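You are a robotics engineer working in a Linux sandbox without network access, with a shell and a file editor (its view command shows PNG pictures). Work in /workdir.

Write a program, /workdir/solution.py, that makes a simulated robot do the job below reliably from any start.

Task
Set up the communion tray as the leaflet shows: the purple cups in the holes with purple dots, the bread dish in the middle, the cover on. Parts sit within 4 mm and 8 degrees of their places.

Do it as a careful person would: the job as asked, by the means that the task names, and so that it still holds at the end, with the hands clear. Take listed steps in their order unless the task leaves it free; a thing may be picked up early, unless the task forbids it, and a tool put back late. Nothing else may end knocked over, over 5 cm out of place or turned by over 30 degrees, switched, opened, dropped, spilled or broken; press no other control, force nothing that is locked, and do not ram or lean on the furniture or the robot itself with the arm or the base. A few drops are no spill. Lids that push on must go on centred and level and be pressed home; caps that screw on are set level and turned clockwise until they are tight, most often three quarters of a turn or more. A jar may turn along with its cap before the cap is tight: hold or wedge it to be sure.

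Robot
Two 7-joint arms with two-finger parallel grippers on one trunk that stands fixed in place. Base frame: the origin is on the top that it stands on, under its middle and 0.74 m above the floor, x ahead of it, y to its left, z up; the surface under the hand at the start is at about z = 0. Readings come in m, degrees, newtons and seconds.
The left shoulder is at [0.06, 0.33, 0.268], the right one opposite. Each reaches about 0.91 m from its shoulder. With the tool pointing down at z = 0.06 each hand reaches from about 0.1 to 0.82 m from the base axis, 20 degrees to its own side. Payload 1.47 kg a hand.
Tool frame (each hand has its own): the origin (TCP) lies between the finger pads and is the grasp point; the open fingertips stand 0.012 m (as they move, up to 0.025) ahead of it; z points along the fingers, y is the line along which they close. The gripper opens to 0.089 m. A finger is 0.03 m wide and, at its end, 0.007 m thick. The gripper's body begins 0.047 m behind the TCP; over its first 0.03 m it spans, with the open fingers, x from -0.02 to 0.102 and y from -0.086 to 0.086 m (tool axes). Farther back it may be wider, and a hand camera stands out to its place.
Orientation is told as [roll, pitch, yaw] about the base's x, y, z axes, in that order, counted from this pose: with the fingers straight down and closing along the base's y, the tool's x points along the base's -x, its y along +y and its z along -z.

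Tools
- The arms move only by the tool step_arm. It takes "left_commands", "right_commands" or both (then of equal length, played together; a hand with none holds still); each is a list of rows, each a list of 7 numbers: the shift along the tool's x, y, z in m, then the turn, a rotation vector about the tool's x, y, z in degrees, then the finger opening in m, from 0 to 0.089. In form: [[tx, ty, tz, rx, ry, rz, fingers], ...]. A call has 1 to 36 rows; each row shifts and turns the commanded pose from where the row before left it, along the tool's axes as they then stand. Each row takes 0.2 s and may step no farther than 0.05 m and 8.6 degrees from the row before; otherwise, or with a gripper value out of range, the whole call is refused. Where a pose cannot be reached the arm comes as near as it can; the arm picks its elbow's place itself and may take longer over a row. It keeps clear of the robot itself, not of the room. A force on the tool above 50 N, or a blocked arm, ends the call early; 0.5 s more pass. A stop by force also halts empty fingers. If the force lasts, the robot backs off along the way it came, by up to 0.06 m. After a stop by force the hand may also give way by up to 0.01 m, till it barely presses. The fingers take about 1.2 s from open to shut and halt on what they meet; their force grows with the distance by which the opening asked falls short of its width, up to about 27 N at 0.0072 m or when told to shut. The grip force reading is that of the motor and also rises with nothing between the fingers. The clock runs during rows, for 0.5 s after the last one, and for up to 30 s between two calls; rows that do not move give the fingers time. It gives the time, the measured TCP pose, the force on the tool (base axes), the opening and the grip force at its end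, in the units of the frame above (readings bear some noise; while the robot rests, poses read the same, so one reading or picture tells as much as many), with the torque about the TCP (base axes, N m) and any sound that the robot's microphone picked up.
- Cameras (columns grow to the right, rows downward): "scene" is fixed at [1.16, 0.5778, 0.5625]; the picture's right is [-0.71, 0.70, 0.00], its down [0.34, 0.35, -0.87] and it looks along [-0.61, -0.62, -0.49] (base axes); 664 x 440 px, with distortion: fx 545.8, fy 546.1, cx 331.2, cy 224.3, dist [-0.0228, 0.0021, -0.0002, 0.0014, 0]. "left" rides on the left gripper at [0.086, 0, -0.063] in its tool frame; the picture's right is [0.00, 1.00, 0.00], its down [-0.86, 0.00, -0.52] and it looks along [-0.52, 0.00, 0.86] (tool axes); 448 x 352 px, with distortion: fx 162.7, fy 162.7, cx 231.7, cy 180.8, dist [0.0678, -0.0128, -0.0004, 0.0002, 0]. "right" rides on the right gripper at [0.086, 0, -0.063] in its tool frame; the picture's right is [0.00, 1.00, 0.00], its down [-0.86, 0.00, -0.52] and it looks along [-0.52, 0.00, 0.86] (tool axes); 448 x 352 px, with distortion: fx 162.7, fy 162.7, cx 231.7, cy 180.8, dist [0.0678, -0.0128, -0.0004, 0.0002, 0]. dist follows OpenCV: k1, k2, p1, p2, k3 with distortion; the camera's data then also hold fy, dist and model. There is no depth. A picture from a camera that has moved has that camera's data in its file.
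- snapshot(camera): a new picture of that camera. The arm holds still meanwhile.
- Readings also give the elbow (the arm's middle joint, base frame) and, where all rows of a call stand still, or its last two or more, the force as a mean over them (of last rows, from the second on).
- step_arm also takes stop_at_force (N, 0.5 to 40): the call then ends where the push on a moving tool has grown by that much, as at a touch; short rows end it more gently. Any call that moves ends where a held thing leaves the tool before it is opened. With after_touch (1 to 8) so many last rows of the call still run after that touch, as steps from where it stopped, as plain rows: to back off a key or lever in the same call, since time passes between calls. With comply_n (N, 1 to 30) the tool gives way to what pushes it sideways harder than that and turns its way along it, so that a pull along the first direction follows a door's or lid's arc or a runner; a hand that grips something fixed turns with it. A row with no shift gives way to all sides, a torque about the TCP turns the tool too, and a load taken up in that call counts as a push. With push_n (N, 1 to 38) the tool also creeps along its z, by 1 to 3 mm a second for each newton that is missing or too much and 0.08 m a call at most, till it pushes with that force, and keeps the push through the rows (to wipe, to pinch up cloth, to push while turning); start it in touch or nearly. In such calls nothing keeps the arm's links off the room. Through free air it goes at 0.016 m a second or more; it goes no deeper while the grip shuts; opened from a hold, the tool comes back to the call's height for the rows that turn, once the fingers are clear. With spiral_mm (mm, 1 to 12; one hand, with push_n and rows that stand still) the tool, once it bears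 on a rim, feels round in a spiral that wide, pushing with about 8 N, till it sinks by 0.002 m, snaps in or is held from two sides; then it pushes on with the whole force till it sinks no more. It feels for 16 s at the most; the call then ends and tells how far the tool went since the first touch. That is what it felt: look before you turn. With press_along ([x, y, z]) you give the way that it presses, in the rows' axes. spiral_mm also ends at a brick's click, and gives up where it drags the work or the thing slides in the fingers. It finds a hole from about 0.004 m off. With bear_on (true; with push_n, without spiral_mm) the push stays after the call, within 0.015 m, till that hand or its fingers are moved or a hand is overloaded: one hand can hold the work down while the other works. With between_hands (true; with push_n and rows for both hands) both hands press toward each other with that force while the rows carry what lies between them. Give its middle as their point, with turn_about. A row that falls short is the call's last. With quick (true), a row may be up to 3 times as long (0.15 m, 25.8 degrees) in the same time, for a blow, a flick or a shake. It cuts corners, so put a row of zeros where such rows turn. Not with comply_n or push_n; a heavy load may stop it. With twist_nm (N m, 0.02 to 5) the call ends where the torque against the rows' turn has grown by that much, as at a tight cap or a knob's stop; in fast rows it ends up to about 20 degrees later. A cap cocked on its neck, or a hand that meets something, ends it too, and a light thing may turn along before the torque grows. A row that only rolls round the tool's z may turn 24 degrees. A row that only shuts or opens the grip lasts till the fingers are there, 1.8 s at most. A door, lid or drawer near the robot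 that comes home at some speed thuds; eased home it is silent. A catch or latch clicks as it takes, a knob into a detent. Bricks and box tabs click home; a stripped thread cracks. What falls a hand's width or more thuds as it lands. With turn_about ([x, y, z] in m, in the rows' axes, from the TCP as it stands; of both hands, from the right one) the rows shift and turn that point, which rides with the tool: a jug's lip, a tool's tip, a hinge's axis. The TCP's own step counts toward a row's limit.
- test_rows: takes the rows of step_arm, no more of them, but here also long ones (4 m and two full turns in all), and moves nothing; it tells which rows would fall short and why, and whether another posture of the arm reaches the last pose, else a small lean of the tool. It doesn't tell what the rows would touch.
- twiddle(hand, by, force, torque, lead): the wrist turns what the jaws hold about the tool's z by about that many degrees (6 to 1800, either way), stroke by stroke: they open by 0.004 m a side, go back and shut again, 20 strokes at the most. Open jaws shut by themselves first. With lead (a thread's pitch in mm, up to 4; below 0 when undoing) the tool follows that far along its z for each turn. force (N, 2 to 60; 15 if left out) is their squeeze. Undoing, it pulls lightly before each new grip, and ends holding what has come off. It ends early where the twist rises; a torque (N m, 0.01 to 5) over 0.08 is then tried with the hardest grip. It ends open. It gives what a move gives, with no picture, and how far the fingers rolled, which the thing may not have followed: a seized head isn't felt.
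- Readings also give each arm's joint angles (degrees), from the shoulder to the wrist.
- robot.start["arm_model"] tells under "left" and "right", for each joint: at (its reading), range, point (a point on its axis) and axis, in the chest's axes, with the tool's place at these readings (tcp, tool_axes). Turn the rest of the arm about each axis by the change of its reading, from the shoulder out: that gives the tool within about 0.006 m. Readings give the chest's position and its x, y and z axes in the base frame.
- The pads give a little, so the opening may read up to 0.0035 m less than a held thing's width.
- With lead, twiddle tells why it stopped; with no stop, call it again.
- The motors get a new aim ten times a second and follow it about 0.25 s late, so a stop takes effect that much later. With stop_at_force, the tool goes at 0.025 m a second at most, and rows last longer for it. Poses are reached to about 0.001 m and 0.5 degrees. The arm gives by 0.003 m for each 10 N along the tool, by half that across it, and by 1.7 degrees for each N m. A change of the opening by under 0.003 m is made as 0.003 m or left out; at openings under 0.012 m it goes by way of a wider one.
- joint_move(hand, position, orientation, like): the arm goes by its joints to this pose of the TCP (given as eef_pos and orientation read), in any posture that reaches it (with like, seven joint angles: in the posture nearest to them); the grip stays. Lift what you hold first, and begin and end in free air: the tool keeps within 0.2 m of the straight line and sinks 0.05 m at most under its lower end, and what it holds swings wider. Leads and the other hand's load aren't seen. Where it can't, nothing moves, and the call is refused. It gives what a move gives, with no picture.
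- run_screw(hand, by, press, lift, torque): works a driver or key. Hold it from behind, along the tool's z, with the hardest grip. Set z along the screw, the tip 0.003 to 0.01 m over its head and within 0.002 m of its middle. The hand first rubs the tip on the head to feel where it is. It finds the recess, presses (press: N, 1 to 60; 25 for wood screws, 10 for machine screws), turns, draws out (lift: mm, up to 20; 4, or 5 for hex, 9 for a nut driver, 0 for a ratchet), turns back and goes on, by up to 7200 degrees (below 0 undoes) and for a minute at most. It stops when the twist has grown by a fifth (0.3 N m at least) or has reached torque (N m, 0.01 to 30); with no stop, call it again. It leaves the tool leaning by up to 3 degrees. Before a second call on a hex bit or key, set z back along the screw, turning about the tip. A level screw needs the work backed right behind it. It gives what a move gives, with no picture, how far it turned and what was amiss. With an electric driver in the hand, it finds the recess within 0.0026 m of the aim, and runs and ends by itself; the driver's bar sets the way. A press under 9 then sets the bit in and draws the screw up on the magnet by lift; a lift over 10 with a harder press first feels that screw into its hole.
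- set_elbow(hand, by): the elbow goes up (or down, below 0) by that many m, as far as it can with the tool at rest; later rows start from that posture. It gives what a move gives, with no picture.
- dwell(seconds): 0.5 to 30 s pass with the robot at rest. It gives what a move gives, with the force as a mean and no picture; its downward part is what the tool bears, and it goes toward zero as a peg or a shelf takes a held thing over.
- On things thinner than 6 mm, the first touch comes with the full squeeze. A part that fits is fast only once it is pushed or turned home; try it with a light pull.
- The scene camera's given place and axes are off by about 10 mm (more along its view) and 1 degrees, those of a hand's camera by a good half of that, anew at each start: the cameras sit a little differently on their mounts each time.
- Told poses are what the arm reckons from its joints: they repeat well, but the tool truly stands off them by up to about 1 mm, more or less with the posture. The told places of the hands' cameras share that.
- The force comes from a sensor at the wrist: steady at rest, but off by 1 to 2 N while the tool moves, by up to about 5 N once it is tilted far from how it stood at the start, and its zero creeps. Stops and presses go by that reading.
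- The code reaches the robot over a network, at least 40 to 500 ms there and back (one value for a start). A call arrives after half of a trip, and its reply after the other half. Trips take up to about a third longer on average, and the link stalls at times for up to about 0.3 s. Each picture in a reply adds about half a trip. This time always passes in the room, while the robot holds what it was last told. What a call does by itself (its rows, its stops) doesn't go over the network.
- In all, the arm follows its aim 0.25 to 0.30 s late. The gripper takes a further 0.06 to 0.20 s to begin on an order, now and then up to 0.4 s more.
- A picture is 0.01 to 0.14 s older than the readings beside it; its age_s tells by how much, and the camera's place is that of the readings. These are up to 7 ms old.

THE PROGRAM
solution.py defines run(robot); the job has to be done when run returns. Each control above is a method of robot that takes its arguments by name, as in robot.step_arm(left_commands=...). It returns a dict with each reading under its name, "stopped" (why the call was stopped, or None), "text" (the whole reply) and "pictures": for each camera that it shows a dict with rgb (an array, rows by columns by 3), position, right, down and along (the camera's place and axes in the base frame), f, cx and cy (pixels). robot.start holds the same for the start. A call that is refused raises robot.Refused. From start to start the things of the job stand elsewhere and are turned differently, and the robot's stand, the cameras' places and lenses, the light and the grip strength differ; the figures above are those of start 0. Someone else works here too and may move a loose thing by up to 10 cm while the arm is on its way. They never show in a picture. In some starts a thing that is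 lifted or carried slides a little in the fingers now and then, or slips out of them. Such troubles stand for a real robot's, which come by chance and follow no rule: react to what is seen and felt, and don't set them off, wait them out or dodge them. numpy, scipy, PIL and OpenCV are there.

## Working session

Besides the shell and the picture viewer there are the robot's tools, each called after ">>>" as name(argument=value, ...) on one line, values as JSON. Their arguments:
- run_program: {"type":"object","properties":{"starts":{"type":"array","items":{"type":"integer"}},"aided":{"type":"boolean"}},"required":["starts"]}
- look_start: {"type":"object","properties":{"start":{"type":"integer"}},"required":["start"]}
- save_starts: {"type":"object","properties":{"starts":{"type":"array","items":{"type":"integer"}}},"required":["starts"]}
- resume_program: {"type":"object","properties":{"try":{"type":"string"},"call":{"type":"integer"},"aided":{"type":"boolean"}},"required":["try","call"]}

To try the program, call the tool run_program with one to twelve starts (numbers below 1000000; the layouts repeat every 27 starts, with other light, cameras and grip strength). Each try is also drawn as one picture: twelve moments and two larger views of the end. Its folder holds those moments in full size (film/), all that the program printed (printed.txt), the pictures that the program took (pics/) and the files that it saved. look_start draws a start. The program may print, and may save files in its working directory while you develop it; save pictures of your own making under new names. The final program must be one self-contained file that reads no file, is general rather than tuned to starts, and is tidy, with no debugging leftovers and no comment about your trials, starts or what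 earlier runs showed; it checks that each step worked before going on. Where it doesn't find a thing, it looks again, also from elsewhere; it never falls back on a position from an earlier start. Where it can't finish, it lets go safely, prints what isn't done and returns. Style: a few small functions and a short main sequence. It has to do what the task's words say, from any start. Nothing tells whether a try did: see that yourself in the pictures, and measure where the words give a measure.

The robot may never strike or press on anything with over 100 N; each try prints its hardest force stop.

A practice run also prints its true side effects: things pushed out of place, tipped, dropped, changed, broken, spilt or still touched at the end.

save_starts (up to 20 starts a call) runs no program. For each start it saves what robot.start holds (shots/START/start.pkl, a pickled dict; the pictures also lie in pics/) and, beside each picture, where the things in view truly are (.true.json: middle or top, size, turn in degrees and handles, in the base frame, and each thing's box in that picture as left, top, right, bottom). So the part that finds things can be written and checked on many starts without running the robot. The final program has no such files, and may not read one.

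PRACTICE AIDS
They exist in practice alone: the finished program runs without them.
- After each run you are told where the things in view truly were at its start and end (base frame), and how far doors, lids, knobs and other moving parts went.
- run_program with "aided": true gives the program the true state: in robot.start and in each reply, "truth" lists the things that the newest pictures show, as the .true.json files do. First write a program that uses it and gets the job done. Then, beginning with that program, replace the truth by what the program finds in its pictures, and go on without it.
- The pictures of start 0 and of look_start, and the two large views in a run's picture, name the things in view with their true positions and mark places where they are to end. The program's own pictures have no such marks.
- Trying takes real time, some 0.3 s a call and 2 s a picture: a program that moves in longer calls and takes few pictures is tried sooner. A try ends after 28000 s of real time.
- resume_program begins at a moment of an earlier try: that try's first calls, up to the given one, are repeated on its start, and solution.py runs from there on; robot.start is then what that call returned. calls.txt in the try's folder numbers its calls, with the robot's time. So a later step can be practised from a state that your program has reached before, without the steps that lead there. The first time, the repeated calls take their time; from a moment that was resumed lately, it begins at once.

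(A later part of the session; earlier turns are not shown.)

>>> run_program(starts=[0,4,13,19], aided=true)

```text
start 0: the program crashed; ended at 12 s after 4 calls; force stops 0; side effects: none; picture: runs/009_start0/film.png
truly, at the start (base frame, m): communion tray middle [0.52, -0.025, 0.014], turned 172.0 degrees; cup insert middle [0.442, -0.394, 0.015], turned -49.0 degrees; communion cup middle [0.668, -0.259, 0.025], turned 90.0 degrees; communion cup middle [0.668, -0.192, 0.025], turned 90.0 degrees; communion cup middle [0.677, -0.345, 0.025], turned 89.0 degrees; communion cup middle [0.604, -0.325, 0.025], turned 90.0 degrees; communion cup middle [0.604, -0.192, 0.025], turned 90.0 degrees; communion cup middle [0.604, -0.259, 0.025], turned 90.0 degrees; communion cup middle [0.654, 0.314, 0.025], turned -92.0 degrees; communion cup middle [0.665, 0.138, 0.025], turned 90.0 degrees; communion cup middle [0.731, 0.223, 0.012], turned 84.0 degrees; communion cup middle [0.601, 0.138, 0.025], turned 90.0 degrees; communion cup middle [0.601, 0.205, 0.025], turned 90.0 degrees; communion cup middle [0.601, 0.271, 0.025], turned 90.0 degrees; bread dish middle [0.669, -0.439, 0.02], turned -75.0 degrees; tray cover middle [0.462, 0.238, 0.058], turned 90.0 degrees
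truly, at the end (base frame, m): communion tray middle [0.52, -0.025, 0.014], turned 172.0 degrees; cup insert middle [0.442, -0.394, 0.015], turned -49.0 degrees; communion cup middle [0.668, -0.259, 0.025], turned 90.0 degrees; communion cup middle [0.668, -0.192, 0.025], turned 90.0 degrees; communion cup middle [0.677, -0.345, 0.025], turned 89.0 degrees; communion cup middle [0.604, -0.325, 0.025], turned 90.0 degrees; communion cup middle [0.604, -0.192, 0.025], turned 90.0 degrees; communion cup middle [0.604, -0.259, 0.025], turned 90.0 degrees; communion cup middle [0.654, 0.314, 0.025], turned -92.0 degrees; communion cup middle [0.665, 0.138, 0.025], turned 90.0 degrees; communion cup middle [0.731, 0.223, 0.012], turned 84.0 degrees; communion cup middle [0.601, 0.138, 0.025], turned 90.0 degrees; communion cup middle [0.601, 0.205, 0.025], turned 90.0 degrees; communion cup middle [0.601, 0.271, 0.025], turned 90.0 degrees; bread dish middle [0.669, -0.439, 0.02], turned -75.0 degrees; tray cover middle [0.462, 0.238, 0.058], turned 90.0 degrees
Traceback (most recent call last):
  File "solution.py", line 998, in run
    _run(L)
    ~~~~^^^
  File "solution.py", line 915, in run
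    while steps and persist(job, steps[0][1]):
                    ~~~~~~~^^^^^^^^^^^^^^^^^^
  File "solution.py", line 896, in persist
    if step():
       ~~~~^^
  File "solution.py", line 847, in seat_insert
    insert = sight_insert(arm, self.insert.pos if self.insert else np.array([0.45, -0.33, 0]))
  File "solution.py", line 591, in sight_insert
    insert = find(arm, guesses, near)
  File "solution.py", line 570, in find
    if score > 0.55 and colour_of(chart.views, part.moved(0.06 * UP * (kind is TRAY))) != "gold":
                        ~~~~~~~~~^^^^^^^^^^^^^^^^^^^^^^^^^^^^^^^^^^^^^^^^^^^^^^^^^^^^^
  File "solution.py", line 335, in colour_of
    red, blue = np.vstack([sample(view.hue, view.project(points)) - view.arm.grey for view in views]).T
                           ~~~~~~~~~~~~~~~~~~~~~~~~~~~~~~~~~~~~~~~^~~~~~~~~~~~~~~
TypeError: unsupported operand type(s) for -: 'float' and 'NoneType'

start 4: the program crashed; ended at 12 s after 4 calls; force stops 0; side effects: none; picture: runs/009_start4/film.png
truly, at the start (base frame, m): communion tray middle [0.513, -0.028, 0.014], turned 81.0 degrees; cup insert middle [0.425, -0.294, 0.015], turned -5.0 degrees; communion cup middle [0.673, -0.432, 0.025], turned -153.0 degrees; communion cup middle [0.68, -0.233, 0.025], turned 123.0 degrees; communion cup middle [0.662, -0.309, 0.025], turned -141.0 degrees; communion cup middle [0.6, -0.366, 0.025], turned 158.0 degrees; communion cup middle [0.681, -0.367, 0.025], turned 14.0 degrees; communion cup middle [0.601, -0.265, 0.025], turned 90.0 degrees; communion cup middle [0.675, 0.235, 0.025], turned 35.0 degrees; communion cup middle [0.659, 0.154, 0.025], turned 165.0 degrees; communion cup middle [0.629, 0.337, 0.025], turned 175.0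 degrees; communion cup middle [0.592, 0.145, 0.025], turned 87.0 degrees; communion cup middle [0.596, 0.212, 0.025], turned 87.0 degrees; communion cup middle [0.6, 0.278, 0.025], turned 87.0 degrees; bread dish middle [0.597, -0.445, 0.02], turned 110.0 degrees; tray cover middle [0.46, 0.253, 0.058], turned 87.0 degrees
truly, at the end (base frame, m): communion tray middle [0.513, -0.028, 0.014], turned 81.0 degrees; cup insert middle [0.425, -0.294, 0.015], turned -5.0 degrees; communion cup middle [0.673, -0.432, 0.025], turned -153.0 degrees; communion cup middle [0.68, -0.233, 0.025], turned 123.0 degrees; communion cup middle [0.662, -0.309, 0.025], turned -141.0 degrees; communion cup middle [0.6, -0.366, 0.025], turned 158.0 degrees; communion cup middle [0.681, -0.367, 0.025], turned 14.0 degrees; communion cup middle [0.601, -0.265, 0.025], turned 90.0 degrees; communion cup middle [0.675, 0.235, 0.025], turned 35.0 degrees; communion cup middle [0.659, 0.154, 0.025], turned 165.0 degrees; communion cup middle [0.629, 0.337, 0.025], turned 175.0 degrees; communion cup middle [0.592, 0.145, 0.025], turned 87.0 degrees; communion cup middle [0.596, 0.212, 0.025], turned 87.0 degrees; communion cup middle [0.6, 0.278, 0.025], turned 87.0 degrees; bread dish middle [0.597, -0.445, 0.02], turned 110.0 degrees; tray cover middle [0.46, 0.253, 0.058], turned 87.0 degrees
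Traceback (most recent call last):
  File "solution.py", line 998, in run
    _run(L)
    ~~~~^^^
  File "solution.py", line 915, in run
    while steps and persist(job, steps[0][1]):
                    ~~~~~~~^^^^^^^^^^^^^^^^^^
  File "solution.py", line 896, in persist
    if step():
       ~~~~^^
  File "solution.py", line 847, in seat_insert
    insert = sight_insert(arm, self.insert.pos if self.insert else np.array([0.45, -0.33, 0]))
  File "solution.py", line 591, in sight_insert
    insert = find(arm, guesses, near)
  File "solution.py", line 570, in find
    if score > 0.55 and colour_of(chart.views, part.moved(0.06 * UP * (kind is TRAY))) != "gold":
                        ~~~~~~~~~^^^^^^^^^^^^^^^^^^^^^^^^^^^^^^^^^^^^^^^^^^^^^^^^^^^^^
  File "solution.py", line 335, in colour_of
    red, blue = np.vstack([sample(view.hue, view.project(points)) - view.arm.grey for view in views]).T
                           ~~~~~~~~~~~~~~~~~~~~~~~~~~~~~~~~~~~~~~~^~~~~~~~~~~~~~~
TypeError: unsupported operand type(s) for -: 'float' and 'NoneType'

start 13: the program crashed; ended at 12 s after 4 calls; force stops 0; side effects: none; picture: runs/009_start13/film.png
truly, at the start (base frame, m): communion tray middle [0.467, -0.009, 0.014], turned 90.0 degrees; cup insert middle [0.434, -0.327, 0.015], turned 80.0 degrees; communion cup middle [0.733, -0.217, 0.012], turned -79.0 degrees; communion cup middle [0.659, -0.336, 0.025], turned -28.0 degrees; communion cup middle [0.729, -0.402, 0.012], turned 64.0 degrees; communion cup middle [0.601, -0.331, 0.025], turned 90.0 degrees; communion cup middle [0.601, -0.198, 0.025], turned 90.0 degrees; communion cup middle [0.601, -0.265, 0.025], turned 90.0 degrees; communion cup middle [0.721, 0.328, 0.013], turned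 100.0 degrees; communion cup middle [0.681, 0.36, 0.025], turned 176.0 degrees; communion cup middle [0.675, 0.2, 0.025], turned -68.0 degrees; communion cup middle [0.614, 0.164, 0.025], turned 96.0 degrees; communion cup middle [0.608, 0.23, 0.025], turned 96.0 degrees; communion cup middle [0.598, 0.328, 0.025], turned -48.0 degrees; bread dish middle [0.671, -0.463, 0.016], turned -6.0 degrees; tray cover middle [0.441, 0.284, 0.058], turned 5.0 degrees
truly, at the end (base frame, m): communion tray middle [0.467, -0.009, 0.014], turned 90.0 degrees; cup insert middle [0.434, -0.327, 0.015], turned 80.0 degrees; communion cup middle [0.733, -0.217, 0.012], turned -79.0 degrees; communion cup middle [0.659, -0.336, 0.025], turned -28.0 degrees; communion cup middle [0.729, -0.402, 0.012], turned 64.0 degrees; communion cup middle [0.601, -0.331, 0.025], turned 90.0 degrees; communion cup middle [0.601, -0.198, 0.025], turned 90.0 degrees; communion cup middle [0.601, -0.265, 0.025], turned 90.0 degrees; communion cup middle [0.721, 0.328, 0.013], turned 100.0 degrees; communion cup middle [0.681, 0.36, 0.025], turned 176.0 degrees; communion cup middle [0.675, 0.2, 0.025], turned -68.0 degrees; communion cup middle [0.614, 0.164, 0.025], turned 96.0 degrees; communion cup middle [0.608, 0.23, 0.025], turned 96.0 degrees; communion cup middle [0.598, 0.328, 0.025], turned -48.0 degrees; bread dish middle [0.671, -0.463, 0.016], turned -6.0 degrees; tray cover middle [0.441, 0.284, 0.058], turned 5.0 degrees
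Traceback (most recent call last):
  File "solution.py", line 998, in run
    _run(L)
    ~~~~^^^
  File "solution.py", line 915, in run
    while steps and persist(job, steps[0][1]):
                    ~~~~~~~^^^^^^^^^^^^^^^^^^
  File "solution.py", line 896, in persist
    if step():
       ~~~~^^
  File "solution.py", line 847, in seat_insert
    insert = sight_insert(arm, self.insert.pos if self.insert else np.array([0.45, -0.33, 0]))
  File "solution.py", line 591, in sight_insert
    insert = find(arm, guesses, near)
  File "solution.py", line 570, in find
    if score > 0.55 and colour_of(chart.views, part.moved(0.06 * UP * (kind is TRAY))) != "gold":
                        ~~~~~~~~~^^^^^^^^^^^^^^^^^^^^^^^^^^^^^^^^^^^^^^^^^^^^^^^^^^^^^
  File "solution.py", line 335, in colour_of
    red, blue = np.vstack([sample(view.hue, view.project(points)) - view.arm.grey for view in views]).T
                           ~~~~~~~~~~~~~~~~~~~~~~~~~~~~~~~~~~~~~~~^~~~~~~~~~~~~~~
TypeError: unsupported operand type(s) for -: 'float' and 'NoneType'

start 19: the program crashed; ended at 12 s after 4 calls; force stops 0; side effects: none; picture: runs/009_start19/film.png
truly, at the start (base frame, m): communion tray middle [0.546, -0.032, 0.014], turned 79.0 degrees; cup insert middle [0.421, -0.387, 0.015], turned -96.0 degrees; communion cup middle [0.507, -0.233, 0.025], turned -180.0 degrees; communion cup middle [0.665, -0.198, 0.025], turned 90.0 degrees; communion cup middle [0.599, -0.46, 0.013], turned 32.0 degrees; communion cup middle [0.569, -0.339, 0.025], turned 9.0 degrees; communion cup middle [0.601, -0.198, 0.025], turned 90.0 degrees; communion cup middle [0.601, -0.265, 0.025], turned 90.0 degrees; communion cup middle [0.665, 0.271, 0.025], turned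 90.0 degrees; communion cup middle [0.592, 0.149, 0.025], turned -124.0 degrees; communion cup middle [0.665, 0.205, 0.025], turned 90.0 degrees; communion cup middle [0.671, 0.351, 0.025], turned 122.0 degrees; communion cup middle [0.611, 0.227, 0.025], turned 165.0 degrees; communion cup middle [0.604, 0.312, 0.025], turned 153.0 degrees; bread dish middle [0.636, -0.446, 0.02], turned -167.0 degrees; tray cover middle [0.44, 0.233, 0.058], turned -175.0 degrees
truly, at the end (base frame, m): communion tray middle [0.546, -0.032, 0.014], turned 79.0 degrees; cup insert middle [0.421, -0.387, 0.015], turned -96.0 degrees; communion cup middle [0.507, -0.233, 0.025], turned -180.0 degrees; communion cup middle [0.665, -0.198, 0.025], turned 90.0 degrees; communion cup middle [0.599, -0.46, 0.013], turned 32.0 degrees; communion cup middle [0.569, -0.339, 0.025], turned 9.0 degrees; communion cup middle [0.601, -0.198, 0.025], turned 90.0 degrees; communion cup middle [0.601, -0.265, 0.025], turned 90.0 degrees; communion cup middle [0.665, 0.271, 0.025], turned 90.0 degrees; communion cup middle [0.592, 0.149, 0.025], turned -124.0 degrees; communion cup middle [0.665, 0.205, 0.025], turned 90.0 degrees; communion cup middle [0.671, 0.351, 0.025], turned 122.0 degrees; communion cup middle [0.611, 0.227, 0.025], turned 165.0 degrees; communion cup middle [0.604, 0.312, 0.025], turned 153.0 degrees; bread dish middle [0.636, -0.446, 0.02], turned -167.0 degrees; tray cover middle [0.44, 0.233, 0.058], turned -175.0 degrees
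Traceback (most recent call last):
  File "solution.py", line 998, in run
    _run(L)
    ~~~~^^^
  File "solution.py", line 915, in run
    while steps and persist(job, steps[0][1]):
                    ~~~~~~~^^^^^^^^^^^^^^^^^^
  File "solution.py", line 896, in persist
    if step():
       ~~~~^^
  File "solution.py", line 847, in seat_insert
    insert = sight_insert(arm, self.insert.pos if self.insert else np.array([0.45, -0.33, 0]))
  File "solution.py", line 591, in sight_insert
    insert = find(arm, guesses, near)
  File "solution.py", line 570, in find
    if score > 0.55 and colour_of(chart.views, part.moved(0.06 * UP * (kind is TRAY))) != "gold":
                        ~~~~~~~~~^^^^^^^^^^^^^^^^^^^^^^^^^^^^^^^^^^^^^^^^^^^^^^^^^^^^^
  File "solution.py", line 335, in colour_of
    red, blue = np.vstack([sample(view.hue, view.project(points)) - view.arm.grey for view in views]).T
                           ~~~~~~~~~~~~~~~~~~~~~~~~~~~~~~~~~~~~~~~^~~~~~~~~~~~~~~
TypeError: unsupported operand type(s) for -: 'float' and 'NoneType'
```

```bash
cd /workdir; ls; ls dev; wc dev/*.py; cat dev/mk.sh; cat dev/s1_geo.py
```

```text
dev
pics
runs
shots
solution.py
start0
v
arm.py
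base.py
core.py
d1.npy
dv.py
exp.py
exp2.py
g0.py
geo.py
lay.py
log.py
mk.sh
mounts.pkl
s1_geo.py
s2_vis.py
s3_arm.py
s4_job.py
sheet.py
t1.py
t10.py
t2.py
t3.py
t4.py
t5.py
t6.py
t7.py
t8.py
t9.py
vis.py
vis2.py
   73   267  2969 dev/arm.py
   33    94  1832 dev/base.py
   82   321  3039 dev/core.py
   38   113  2103 dev/dv.py
   32    75  1595 dev/exp.py
   42   214  3512 dev/exp2.py
   25    71  1259 dev/g0.py
  100   357  2925 dev/geo.py
   13    64   767 dev/lay.py
   84   608  4757 dev/log.py
  190   869  6469 dev/s1_geo.py
  210  1390 10665 dev/s2_vis.py
  154   819  7113 dev/s3_arm.py
  365  2153 18451 dev/s4_job.py
   11    45   625 dev/sheet.py
    7    15   339 dev/t1.py
   13    40   483 dev/t10.py
   50   141  2813 dev/t2.py
   47   142  2451 dev/t3.py
   11    38   518 dev/t4.py
   38   111  1847 dev/t5.py
   32   106  1768 dev/t6.py
   22    75  1103 dev/t7.py
   28   126  1891 dev/t8.py
   27   100  1602 dev/t9.py
   88   562  4066 dev/vis.py
  128   842  6189 dev/vis2.py
 1943  9758 93151 total
cd /workdir/dev
if [ "$1" = final ]; then cat s1_geo.py s2_vis.py s3_arm.py s4_job.py > ../solution.py; else cat s1_geo.py s2_vis.py s3_arm.py s4_job.py log.py > ../solution.py; fi
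python3 -m py_compile ../solution.py && wc -l ../solution.py; rm -rf ../__pycache__
"""Sets up the communion tray: insert, purple cups, white cups, bread dish, cover.

Things are found by matching their outlines to the edges in the pictures of the hands' cameras.
Lengths are in metres and angles in degrees.
"""
import itertools
from dataclasses import dataclass, replace

import cv2
import numpy as np
from scipy import ndimage
from scipy.spatial.transform import Rotation

UP = np.array([0.0, 0.0, 1.0])
FLAT = np.array([1.0, 1.0, 0.0])
LEVEL = np.eye(3)
DOWN_TOOL = np.diag([-1.0, 1.0, -1.0])


# ---------------------------------------------------------------- geometry

def length(v):
    return np.linalg.norm(v, axis=-1)


def apart(a, b):
    return length((a - b) * FLAT)


def unit(v):
    return v / np.maximum(length(v), 1e-12)[..., None]


def heading(degrees):
    a = np.radians(degrees)
    return np.stack([np.cos(a), np.sin(a), 0 * a], -1)


def bearing(v):
    return np.degrees(np.arctan2(v[1], v[0]))


def spin(turn):
    return Rotation.from_rotvec(turn, degrees=True).as_matrix()


def swing(axis):
    """Rotation vector of the shortest turn that takes the vertical to this axis."""
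    across = np.cross(UP, axis)
    return unit(across + [1e-9, 0, 0]) * np.degrees(np.arctan2(length(across), axis[2]))


def tool_axes(yaw, lean=(0, 0, 0)):
    return spin(lean) @ spin(UP * yaw) @ DOWN_TOOL


def at_height(point, z):
    return np.array([point[0], point[1], z])


# ---------------------------------------------------------------- the parts

def circle(radius, height, count, centre=(0, 0)):
    """Points and tangents of a level circle, as an array of count by 2 by 3."""
    angles = np.arange(count) * 360 / count
    return np.stack([at_height(centre, height) + radius * heading(angles), heading(angles + 90)], 1)


def segment(start, end, count):
    points = np.linspace(start, end, count + 2)[1:-1]
    return np.stack([points, 0 * points + unit(np.subtract(end, start))], 1)


def seen_through(mouth, eye, ring):
    """The part of a ring inside a vessel that shows through its mouth."""
    points = ring[:, 0]
    crossing = points - (eye - points) * points[:, 2:] / (eye[2] - points[:, 2:])
    return ring[(length(crossing) < mouth) & (eye[2] > 0)]


def cone_outline(foot, rim, height, eye):
    limit = rim + (rim - foot) / height * eye[2]
    rings = (circle(rim, 0, 40), eye[2] > 0), (circle(foot, -height, 24), eye[2] < -height)
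    lines = [ring[(unit(ring[:, 0] * FLAT) @ eye > limit) | end_on] for ring, end_on in rings]
    if length(eye * FLAT) > abs(limit):
        for half in np.array([1, -1]) * np.degrees(np.arccos(limit / length(eye * FLAT))):
            out = heading(bearing(eye) + half)
            lines.append(segment(foot * out - height * UP, rim * out, 12))
    return lines


def cup_outline(eye):
    return cone_outline(0.0105, 0.0155, 0.038, eye)


def dish_outline(eye):
    return cone_outline(0.0235, 0.0268, 0.032, eye) + [seen_through(0.025, eye, circle(0.022, -0.03, 32))]


def tray_outline(eye):
    inner = [seen_through(0.093, eye, circle(0.088, depth, 50)) for depth in (-0.01, -0.025)]
    return [circle(0.097, 0, 100), circle(0.0938, 0, 50)] + inner


def insert_outline(eye):
    plain = [circle(0.0138, 0, 20, HOLES[hole]) for hole in WHITE_HOLES]
    rings = [circle(0.018, 0, 28, HOLES[hole]) for hole in PURPLE_HOLES]
    dots = [circle(0.0069, 0, 12, 0.6 * HOLES[hole]) for hole in PURPLE_HOLES]
    return [circle(0.0925, 0, 72)] + plain + rings + dots


def cover_outline(eye):
    skirt, foot = circle(0.1022, -0.0845, 120), circle(0.1022, -0.094, 120)
    outside = unit(skirt[:, 0] * FLAT) @ eye - 0.1022
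    lines = [foot[outside > 0], skirt[(outside <= 0) & (-outside < eye[2] + 0.0845)]]
    for x, y in itertools.product((1, -1), (0.0046, -0.0046)):
        lines += [segment([0.005 * x, y, -0.004], [0.018 * x, y, -0.004], 7),
                  segment([0, y, 0.01], [0.0046 * x, y, 0.01], 2),
                  segment([0.018 * x, 0, -0.004], [0.018 * x, y, -0.004], 2)]
    return lines


@dataclass(frozen=True)
class Kind:
    """A kind of part. Its frame has z along its axis and the origin where the fingers pinch it."""
    name: str
    outline: object     # the lines that an eye at a given place sees
    foot: float         # depth of the foot under the origin
    discs: tuple        # (height, radius) of discs that enclose it
    width: float = 0    # gap of the fingers that hold it
    hold: float = 0     # height of the TCP over the origin when it is held
    seat: float = 0     # height of the origin over the table when it sits in its place
    entry: float = 0    # how deep it goes into its place


HOLES = 0.07 * heading(30.0 * np.arange(12))
PURPLE_HOLES = [0, 3, 6, 9]
WHITE_HOLES = [hole for hole in range(12) if hole not in PURPLE_HOLES]
MAT = 0.006

TRAY = Kind("tray", tray_outline, 0.028, ((0, 0.098),))
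INSERT = Kind("insert", insert_outline, 0.003, ((0, 0.093), (0.016, 0.028)), 0.054, 0.023, 0.021, 0.01)
CUP = Kind("cup", cup_outline, 0.038, ((0, 0.016), (-0.016, 0.014), (-0.032, 0.012)),
           0.03, 0.011, 0.042, 0.017)
DISH = Kind("bread dish", dish_outline, 0.032, ((0, 0.028), (-0.032, 0.024)), 0.054, 0.008, 0.053, 0.016)
COVER = Kind("cover", cover_outline, 0.094, ((0.01, 0.019), (-0.038, 0.07), (-0.052, 0.09), (-0.066, 0.103)),
             0.0095, 0, 0.115, 0.007)


@dataclass(eq=False)
class Part:
    kind: Kind
    pos: np.ndarray
    axes: np.ndarray
    colour: str = None

    def moved(self, shift, turn=(0, 0, 0)):
        return replace(self, pos=self.pos + shift, axes=spin(turn) @ self.axes)

    def point(self, local):
        return self.pos + local @ self.axes.T

    def lines(self, eye):
        return np.vstack(self.kind.outline((eye - self.pos) @ self.axes))

    @property
    def axis(self):
        return self.axes[:, 2]

    @property
    def tilt(self):
        return length(swing(self.axis))

    @property
    def middle(self):
        return self.pos - self.axis * self.kind.foot / 2

    @property
    def discs(self):
        """Rows of x, y, top and radius of upright cylinders that enclose the part."""
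        lift = np.sin(np.radians(self.tilt))
        return [[*(self.point(height * UP) + lift * radius * UP), radius] for height, radius in self.kind.discs]


def resting(kind, ground, yaw=0):
    return Part(kind, UP * (ground + kind.foot), spin(UP * yaw))


def lying_cup(ground, yaw):
    return Part(CUP, UP * (ground + 0.0145), spin(85 * heading(yaw + 90)))
```

```bash
cd /workdir; cat dev/s2_vis.py
```

```text
# ---------------------------------------------------------------- pictures

def told_axes(picture):
    return np.column_stack([picture["right"], picture["down"], picture["along"]])


def sample(image, uv):
    flat = np.clip(uv, -9, 9999).reshape(-1, 2).astype(np.float32)
    padded = np.zeros((len(flat) // 512 * 512 + 512, 2), np.float32)
    padded[:len(flat)] = flat
    out = cv2.remap(image, padded.reshape(-1, 512, 2), None, cv2.INTER_LINEAR, borderMode=cv2.BORDER_REPLICATE)
    return out.reshape(len(padded), -1)[:len(flat)].reshape(*uv.shape[:-1], *image.shape[2:])


def edge_directions(tone):
    """Per pixel the doubled angle of the gradient as a vector, of length near 1 on a clear edge."""
    gx, gy = (cv2.Sobel(tone, cv2.CV_32F, dx, 1 - dx, scale=0.125) for dx in (1, 0))
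    xx, yy, xy = ((a * b).sum(2) for a, b in ((gx, gx), (gy, gy), (gx, gy)))
    return np.dstack([xx - yy, 2 * xy]) / (xx + yy + 0.035 ** 2)[..., None]


def doubled(normal):
    x, y = normal[..., 0], normal[..., 1]
    return np.stack([x * x - y * y, 2 * x * y], -1)


class View:
    """One picture of a hand's camera. The mount is the camera's offset from the TCP and its twist."""

    def __init__(self, arm, picture):
        self.arm, self.picture = arm, picture
        self.tcp, self.tool, self.gap, self.told = arm.pos, arm.axes, arm.gap, told_axes(picture)
        rgb = picture["rgb"].astype(np.float32)
        self.tone = cv2.GaussianBlur(np.log(rgb + 30), (0, 0), 0.7)
        self.grain = edge_directions(self.tone)
        soft = np.log(cv2.GaussianBlur(rgb, (0, 0), 1.0) + 8)
        self.hue = np.dstack([soft[..., 0] - soft[..., 1], soft[..., 2] - soft[..., 1]])
        self.place(arm.mount)

    def place(self, mount):
        self.eye, self.axes = self.tcp + self.told @ mount[:3], self.told @ spin(mount[3:])

    def project(self, points):
        local = (points - self.eye) @ self.axes
        depth = np.maximum(local[..., 2], 1e-3)
        x, y = local[..., 0] / depth, local[..., 1] / depth
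        p = self.picture
        k1, k2, p1, p2 = p["dist"][:4]
        r2 = np.minimum(x * x + y * y, 4)
        gain = 1 + k1 * r2 + k2 * r2 * r2
        return np.stack([p["f"] * (x * gain + 2 * p1 * x * y + p2 * (r2 + 2 * x * x)) + p["cx"],
                         p["fy"] * (y * gain + 2 * p2 * x * y + p1 * (r2 + 2 * y * y)) + p["cy"]], -1)

    def shows(self, points, uv):
        """Which points lie in the picture and not behind the fingers."""
        rows, columns = self.tone.shape[:2]
        inside = (uv[..., 0] > 3) & (uv[..., 0] < columns - 4) & (uv[..., 1] > 3) & (uv[..., 1] < rows - 60)
        eye, ray = (self.eye - self.tcp) @ self.tool, (points - self.eye) @ self.tool
        share = np.minimum((eye[0] - 0.015) / np.maximum(-ray[..., 0], 1e-6), 1)
        crossing = eye + share[..., None] * ray
        beside = np.abs(crossing[..., 1]) > self.gap / 2 * np.where(ray[..., 2] < 0.11, 1, 0.6) - 0.001
        return inside & ~((share < 1) & (crossing[..., 2] < 0.028) & beside)

    def trace(self, part, lines):
        """Pixels, normals and weights of a part's outline; the weight is zero where it is out of sight."""
        points, tangents = part.point(lines[:, 0]), lines[:, 1] @ part.axes.T
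        uv = self.project(points)
        along = unit(self.project(points + 1e-4 * tangents) - uv)
        foreshortening = length(np.cross(tangents, unit(points - self.eye)))
        return uv, along[:, ::-1] * [1, -1], foreshortening * self.shows(points, uv)

    def edges(self, part, reach):
        """Pairs the part's outline with the strongest edge within reach pixels across it."""
        lines = part.lines(self.eye)
        uv, normal, weight = self.trace(part, lines)
        steps = np.arange(-reach - 0.5, reach + 0.6, 0.25)
        profile = sample(self.tone, uv[:, None] + steps[:, None] * normal[:, None])
        rise, steps = length(profile[:, 4:] - profile[:, :-4]), steps[2:-2]
        rise = ndimage.gaussian_filter1d(rise, 1.5, axis=1)
        peaks = rise * (rise == ndimage.maximum_filter1d(rise, 3, axis=1))
        peaks[:, [0, -1]] = 0
        best = (np.minimum(peaks, 0.25) * np.exp(-(steps / reach) ** 2)).argmax(1)
        weight = weight * np.clip(peaks[np.arange(len(uv)), best] / 0.05 - 0.4, 0, 1)
        return lines[:, 0], uv + steps[best, None] * normal, normal, weight


def support(views, part):
    """How well the pictures bear out the part's outline: near 0 for not at all, 1 at the best."""
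    total, count = 0, 4
    for view in views:
        uv, normal, weight = view.trace(part, part.lines(view.eye))
        total += weight @ (sample(view.grain, uv) * doubled(normal)).sum(1)
        count += weight.sum()
    return total / count


def fit(views, part, slack, reaches=(4, 3, 2, 2, 1.5), frame=LEVEL, mount_slack=(0,) * 6):
    """Moves the part onto the edges in the pictures. The slack is the likely shift and turn in the frame's axes."""
    scale = np.r_[slack, mount_slack]
    free, arm = np.diag(scale)[scale > 0], views[0].arm
    mount, state = arm.mount, np.zeros(len(free))

    def posed(state):
        change = state @ free
        if any(mount_slack):
            arm.mount = mount + change[6:]
            for view in views:
                view.place(arm.mount)
        return part.moved(frame @ change[:3], frame @ change[3:6])

    def misses(state):
        now = posed(state)
        return np.concatenate([((view.project(now.point(points)) - uv) * normal).sum(1)
                               for view, (points, uv, normal, _) in zip(views, pairs)])

    for reach in reaches:
        now = posed(state)
        pairs = [view.edges(now, reach) for view in views]
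        miss, trust = misses(state), np.concatenate([pair[3] for pair in pairs])
        slopes = np.column_stack([misses(state + step) - miss for step in 0.01 * np.eye(len(free))]) / 0.01
        step = 0 * state
        for softness in (reach, reach / 2, reach / 3):
            weighted = slopes.T * trust / (1 + ((miss + slopes @ step) / softness) ** 2)
            step = -np.linalg.solve(weighted @ slopes + np.eye(len(free)), weighted @ miss + state)
        state = state + step
    return posed(state)


def leeway(shift, height, tilt, yaw=0):
    return shift, shift, height, tilt, tilt, yaw


def facing(views, part, count=4):
    """The views that show the part most nearly from above."""
    showing = [view for view in views if view.shows(part.middle, view.project(part.middle))]
    return sorted(showing, key=lambda view: apart(view.eye, part.middle))[:count] or views[:1]


def colour_of(views, part):
    """The colour that most of the part shows around its origin, or None where that is mixed or another."""
    depths = (0.007, 0.018, 0.029) if 45 < part.tilt < 135 else (0, 0.004, 0.008)
    points = part.point(np.vstack([circle(0.004, -depth, 8)[:, 0] for depth in depths]))
    red, blue = np.vstack([sample(view.hue, view.project(points)) - view.arm.grey for view in views]).T
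    shares = {"purple": np.minimum(red, blue) > 0.15, "gold": (red - blue > 0.4) & (red > 0),
              "white": (np.abs(red - blue + 0.05) < 0.17) & (np.abs(red + blue) < 0.18)}
    return next((name for name, share in shares.items() if share.mean() > 0.6), None)


# ---------------------------------------------------------------- searching

CELL = 0.0015


class Map:
    """The pictures of one hand, laid over each other on level planes above the table."""

    def __init__(self, views):
        eyes = np.array([view.eye for view in views])
        low, high = np.maximum(eyes.min(0) - 0.22, [0.28, -0.7, 0]), np.minimum(eyes.max(0) + 0.22, [0.84, 0.7, 1])
        self.grid = np.dstack(np.mgrid[low[0]:high[0]:CELL, low[1]:high[1]:CELL, 0:1][..., 0])
        self.views, self.fields = views, {}

    def blend(self, height, picture_of):
        total, count, points = 0, 0.1, self.grid + height * UP
        for view in self.views:
            uv = view.project(points)
            weight = (view.shows(points, uv) * unit(view.eye - points)[..., 2] ** 4)[..., None]
            total, count = total + weight * picture_of(view, uv), count + weight
        return (total / count).astype(np.float32)

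    def match(self, guess):
        """How well the guess's outline, seen from above, suits the edges at each place."""
        lines = guess.lines(10 * UP)
        points, tangents = guess.point(lines[:, 0]), lines[:, 1] @ guess.axes.T
        height = round(np.median(points[:, 2]), 3)
        if height not in self.fields:
            self.fields[height] = self.blend(height, lambda view, uv: edge_directions(sample(view.tone, uv)))
        near = np.abs(points[:, 2] - height) < 0.017
        cells = np.round(points[near, :2] / CELL).astype(int)
        half = np.abs(cells).max() + 2
        stencil = np.zeros((2 * half + 1, 2 * half + 1, 2), np.float32)
        np.add.at(stencil, tuple((cells + half).T), doubled(tangents[near, :2] * [1, -1]))
        stencil = cv2.GaussianBlur(stencil, (0, 0), 0.8) / length(stencil).sum()
        return sum(cv2.filter2D(self.fields[height][..., i], -1, stencil[..., i], borderType=cv2.BORDER_CONSTANT)
                   for i in (0, 1))

    def spot(self, guesses, count):
        """The guesses, put at the places where they suit best."""
        scores = np.array([self.match(guess) for guess in guesses])
        best = scores.max(0)
        peaks = np.argwhere((best == ndimage.maximum_filter(best, 9)) & (best > 0.1))
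        peaks = sorted(map(tuple, peaks), key=lambda peak: -best[peak])[:count]
        return [guesses[scores[:, i, j].argmax()].moved(self.grid[i, j]) for i, j in peaks]

    def ranked(self, parts, slack):
        """The parts fitted to the pictures, each with its support, the best first."""
        fitted = [fit(facing(self.views, part), part, slack) for part in parts]
        return sorted(((support(facing(self.views, part), part), part) for part in fitted), key=lambda pair: -pair[0])

    def open_ground(self, tray):
        """Places on the bare table and on the mats, each with its distance from anything else."""
        hue = cv2.GaussianBlur(self.blend(MAT / 2, lambda view, uv: sample(view.hue, uv)), (0, 0), 2)
        seen = self.blend(MAT / 2, lambda view, uv: 1.0)[..., 0] > 0.7
        hue -= np.median(hue[seen & (np.abs(apart(self.grid, tray.pos) - 0.12) < 0.01)], 0)
        for height, ground in ((0, length(hue) < 0.1), (MAT, hue[..., 0] < -0.25)):
            margins = ndimage.distance_transform_edt(np.pad(ground & seen, 1))[1:-1:7, 1:-1:7] * CELL
            wide = margins > 0.025
            yield from zip(self.grid[::7, ::7][wide] + height * UP, margins[wide])
```

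```bash
cd /workdir; cat dev/s3_arm.py
```

```text
# ---------------------------------------------------------------- arms

CLEAR = 0.15        # at this height of the TCP an empty hand passes over everything
REACH = 0.705       # from the shoulder, with the fingers straight down
YAWS = np.arange(40, 286, 7.5)


class Mishap(Exception):
    """Something did not go as planned; the step is tried again after a new look."""


class Arm:
    def __init__(self, robot, readings, name):
        self.robot, self.readings, self.name = robot, readings, name
        self.side = 1 if name == "left" else -1
        self.shoulder = np.array([0.06, 0.33 * self.side, 0])
        self.opening, self.held, self.grey = 0.089, None, None
        picture = readings["pictures"][name]
        self.mount = self.told_mount = np.r_[(picture["position"] - self.pos) @ told_axes(picture), 0, 0, 0]

    @property
    def pos(self):
        return np.array(self.readings[self.name + "_eef_pos"])

    @property
    def axes(self):
        angles = self.readings[self.name + "_orientation"]
        return Rotation.from_euler("xyz", angles, degrees=True).as_matrix() @ DOWN_TOOL

    @property
    def gap(self):
        return self.readings[self.name + "_finger_gap"]

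    def wrapped(self, yaw):
        return self.side * ((self.side * yaw + 30) % 360 - 30)

    def yaw_and_lean(self, axes):
        lean = swing(-axes[:, 2])
        return self.wrapped(bearing(-spin(-lean) @ axes[:, 0])), lean

    def rows(self, pos, axes, stride):
        (yaw0, lean0), (yaw1, lean1) = self.yaw_and_lean(self.axes), self.yaw_and_lean(axes)
        count = int(max(length(pos - self.pos) / stride, (abs(yaw1 - yaw0) + length(lean1 - lean0)) / 8)) + 1
        way = [tool_axes(yaw0 + share * (yaw1 - yaw0), lean0 + share * (lean1 - lean0))
               for share in np.linspace(0, 1, count + 1)]
        return [[*((pos - self.pos) @ before / count).tolist(),
                 *Rotation.from_matrix(before.T @ after).as_rotvec(degrees=True).tolist(), self.opening]
                for before, after in zip(way, way[1:])]

    def step(self, rows, **options):
        """Plays the rows and returns why they were stopped, if they were."""
        for first in range(0, len(rows), 36):
            self.readings.update(self.robot.step_arm(**{self.name + "_commands": rows[first:first + 36]}, **options))
            if self.readings["stopped"]:
                break
        if self.held and self.gap < self.opening + 0.002:
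            name, self.held = self.held.kind.name, None
            raise Mishap(f"the {name} is not between the fingers")
        return self.readings["stopped"]

    def move(self, pos, axes=None, exact=False):
        axes = self.axes if axes is None else axes
        for _ in range(3):
            if self.step(self.rows(pos, axes, 0.04)):
                raise Mishap(f"the {self.name} arm was stopped")
            if not exact or length(self.pos - pos) < 0.003:
                return
        raise Mishap(f"the {self.name} arm does not get to its place")

    def feel(self, pos, force=3):
        """Moves slowly and tells whether the hand met something on the way."""
        return bool(self.step(self.rows(pos, self.axes, 0.004), stop_at_force=force))

    def grip(self, opening):
        self.opening = float(opening)
        self.step([[0, 0, 0, 0, 0, 0, self.opening]] * 2)

    def rise(self, height):
        if self.pos[2] < height - 0.01:
            self.move(at_height(self.pos, height))

    def travel(self, pos, axes):
        """Rises to the height of this place, or to a clear height, and goes across to it."""
        self.rise(min(pos[2], CLEAR + 0.05 * bool(self.held)))
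        self.move(pos, axes)
        self.raise_elbow()

    def raise_elbow(self):
        """Brings an elbow that has drifted to one side back over the shoulder."""
        joints = self.readings[self.name + "_joint angles"]
        if not self.held and self.pos[2] > CLEAR - 0.01 and (abs(joints[2]) > 50 or abs(joints[4]) > 70):
            azimuth = -self.side * bearing(self.pos - self.shoulder)
            roll = azimuth + self.side * self.yaw_and_lean(self.axes)[0] - 180
            try:
                self.readings.update(self.robot.joint_move(
                    hand=self.name, position=self.pos.tolist(), orientation=self.readings[self.name + "_orientation"],
                    like=[azimuth, 10, 0, 115, 0, 60, roll]))
            except self.robot.Refused:
                pass

    def park(self):
        place = np.array([0.47, 0.46 * self.side, 0.26])
        if length(self.pos - place) > 0.02:
            self.travel(place, tool_axes(180))

    def snap(self):
        return View(self, self.robot.snapshot(camera=self.name)["pictures"][self.name])

    def look(self, point, height=CLEAR, yaw=180, tilt=0, offset=(0.06, 0)):
        """Takes a picture with the point at this offset from the line of the fingers."""
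        axes = tool_axes(self.side * yaw) @ spin([0, tilt, 0])
        aside = point - axes[:, :2] @ offset
        self.travel(aside + axes[:, 2] * (height - aside[2]) / axes[2, 2], axes)
        return self.snap()

    def lookouts(self, near):
        """Points to look at on this arm's half of the table, beginning near the given one."""
        grid = [np.array([x, y * self.side, 0]) for x in (0.45, 0.57, 0.68) for y in (-0.08, 0.08, 0.25, 0.45)]
        return [near] + sorted((point for point in grid if apart(point, self.shoulder) < REACH),
                               key=lambda point: apart(point, near))

    def note_grip(self, part):
        """Keeps the part's pose in the tool's frame."""
        self.held = replace(part, pos=(part.pos - self.pos) @ self.axes, axes=self.axes.T @ part.axes)

    def in_hand(self):
        return replace(self.held, pos=self.pos + self.axes @ self.held.pos, axes=self.axes @ self.held.axes)

    def pose_for(self, goal, yaw):
        """The TCP and tool axes that have the held part upright with its origin at the goal."""
        axes = tool_axes(yaw, -swing(tool_axes(yaw) @ self.held.axis))
        return goal - axes @ self.held.pos, axes

    def let_go(self, margin=0.013):
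        width, self.held = self.held.kind.width, None
        self.grip(width + margin)


def hand_points(opening):
    """Points on the surface of the fingers, the gripper and the wrist, in the tool's frame."""
    fingers = [(x, side * (opening / 2 + out), z) for x in (-0.015, 0, 0.015) for side in (1, -1)
               for out, z in ((0, 0.023), (0.007, 0.023), (0.013, 0), (0.028, -0.022), (0.042, -0.045))]
    body = itertools.product(np.linspace(-0.02, 0.102, 5), np.linspace(-0.086, 0.086, 7), [-0.047])
    wrist = itertools.product([-0.065], (-0.04, 0, 0.04), np.arange(-0.09, -0.3, -0.03))
    return np.array([*fingers, *body, *wrist])


def clearance(points, parts):
    """The least distance of the points from the parts, beside them or above them."""
    discs = np.array([disc for part in parts for disc in part.discs] + [[9, 9, 0, 0]])
    offsets = points[:, None] - discs[:, :3]
    return np.maximum(length(offsets[..., :2]) - discs[:, 3], offsets[..., 2]).min()
```

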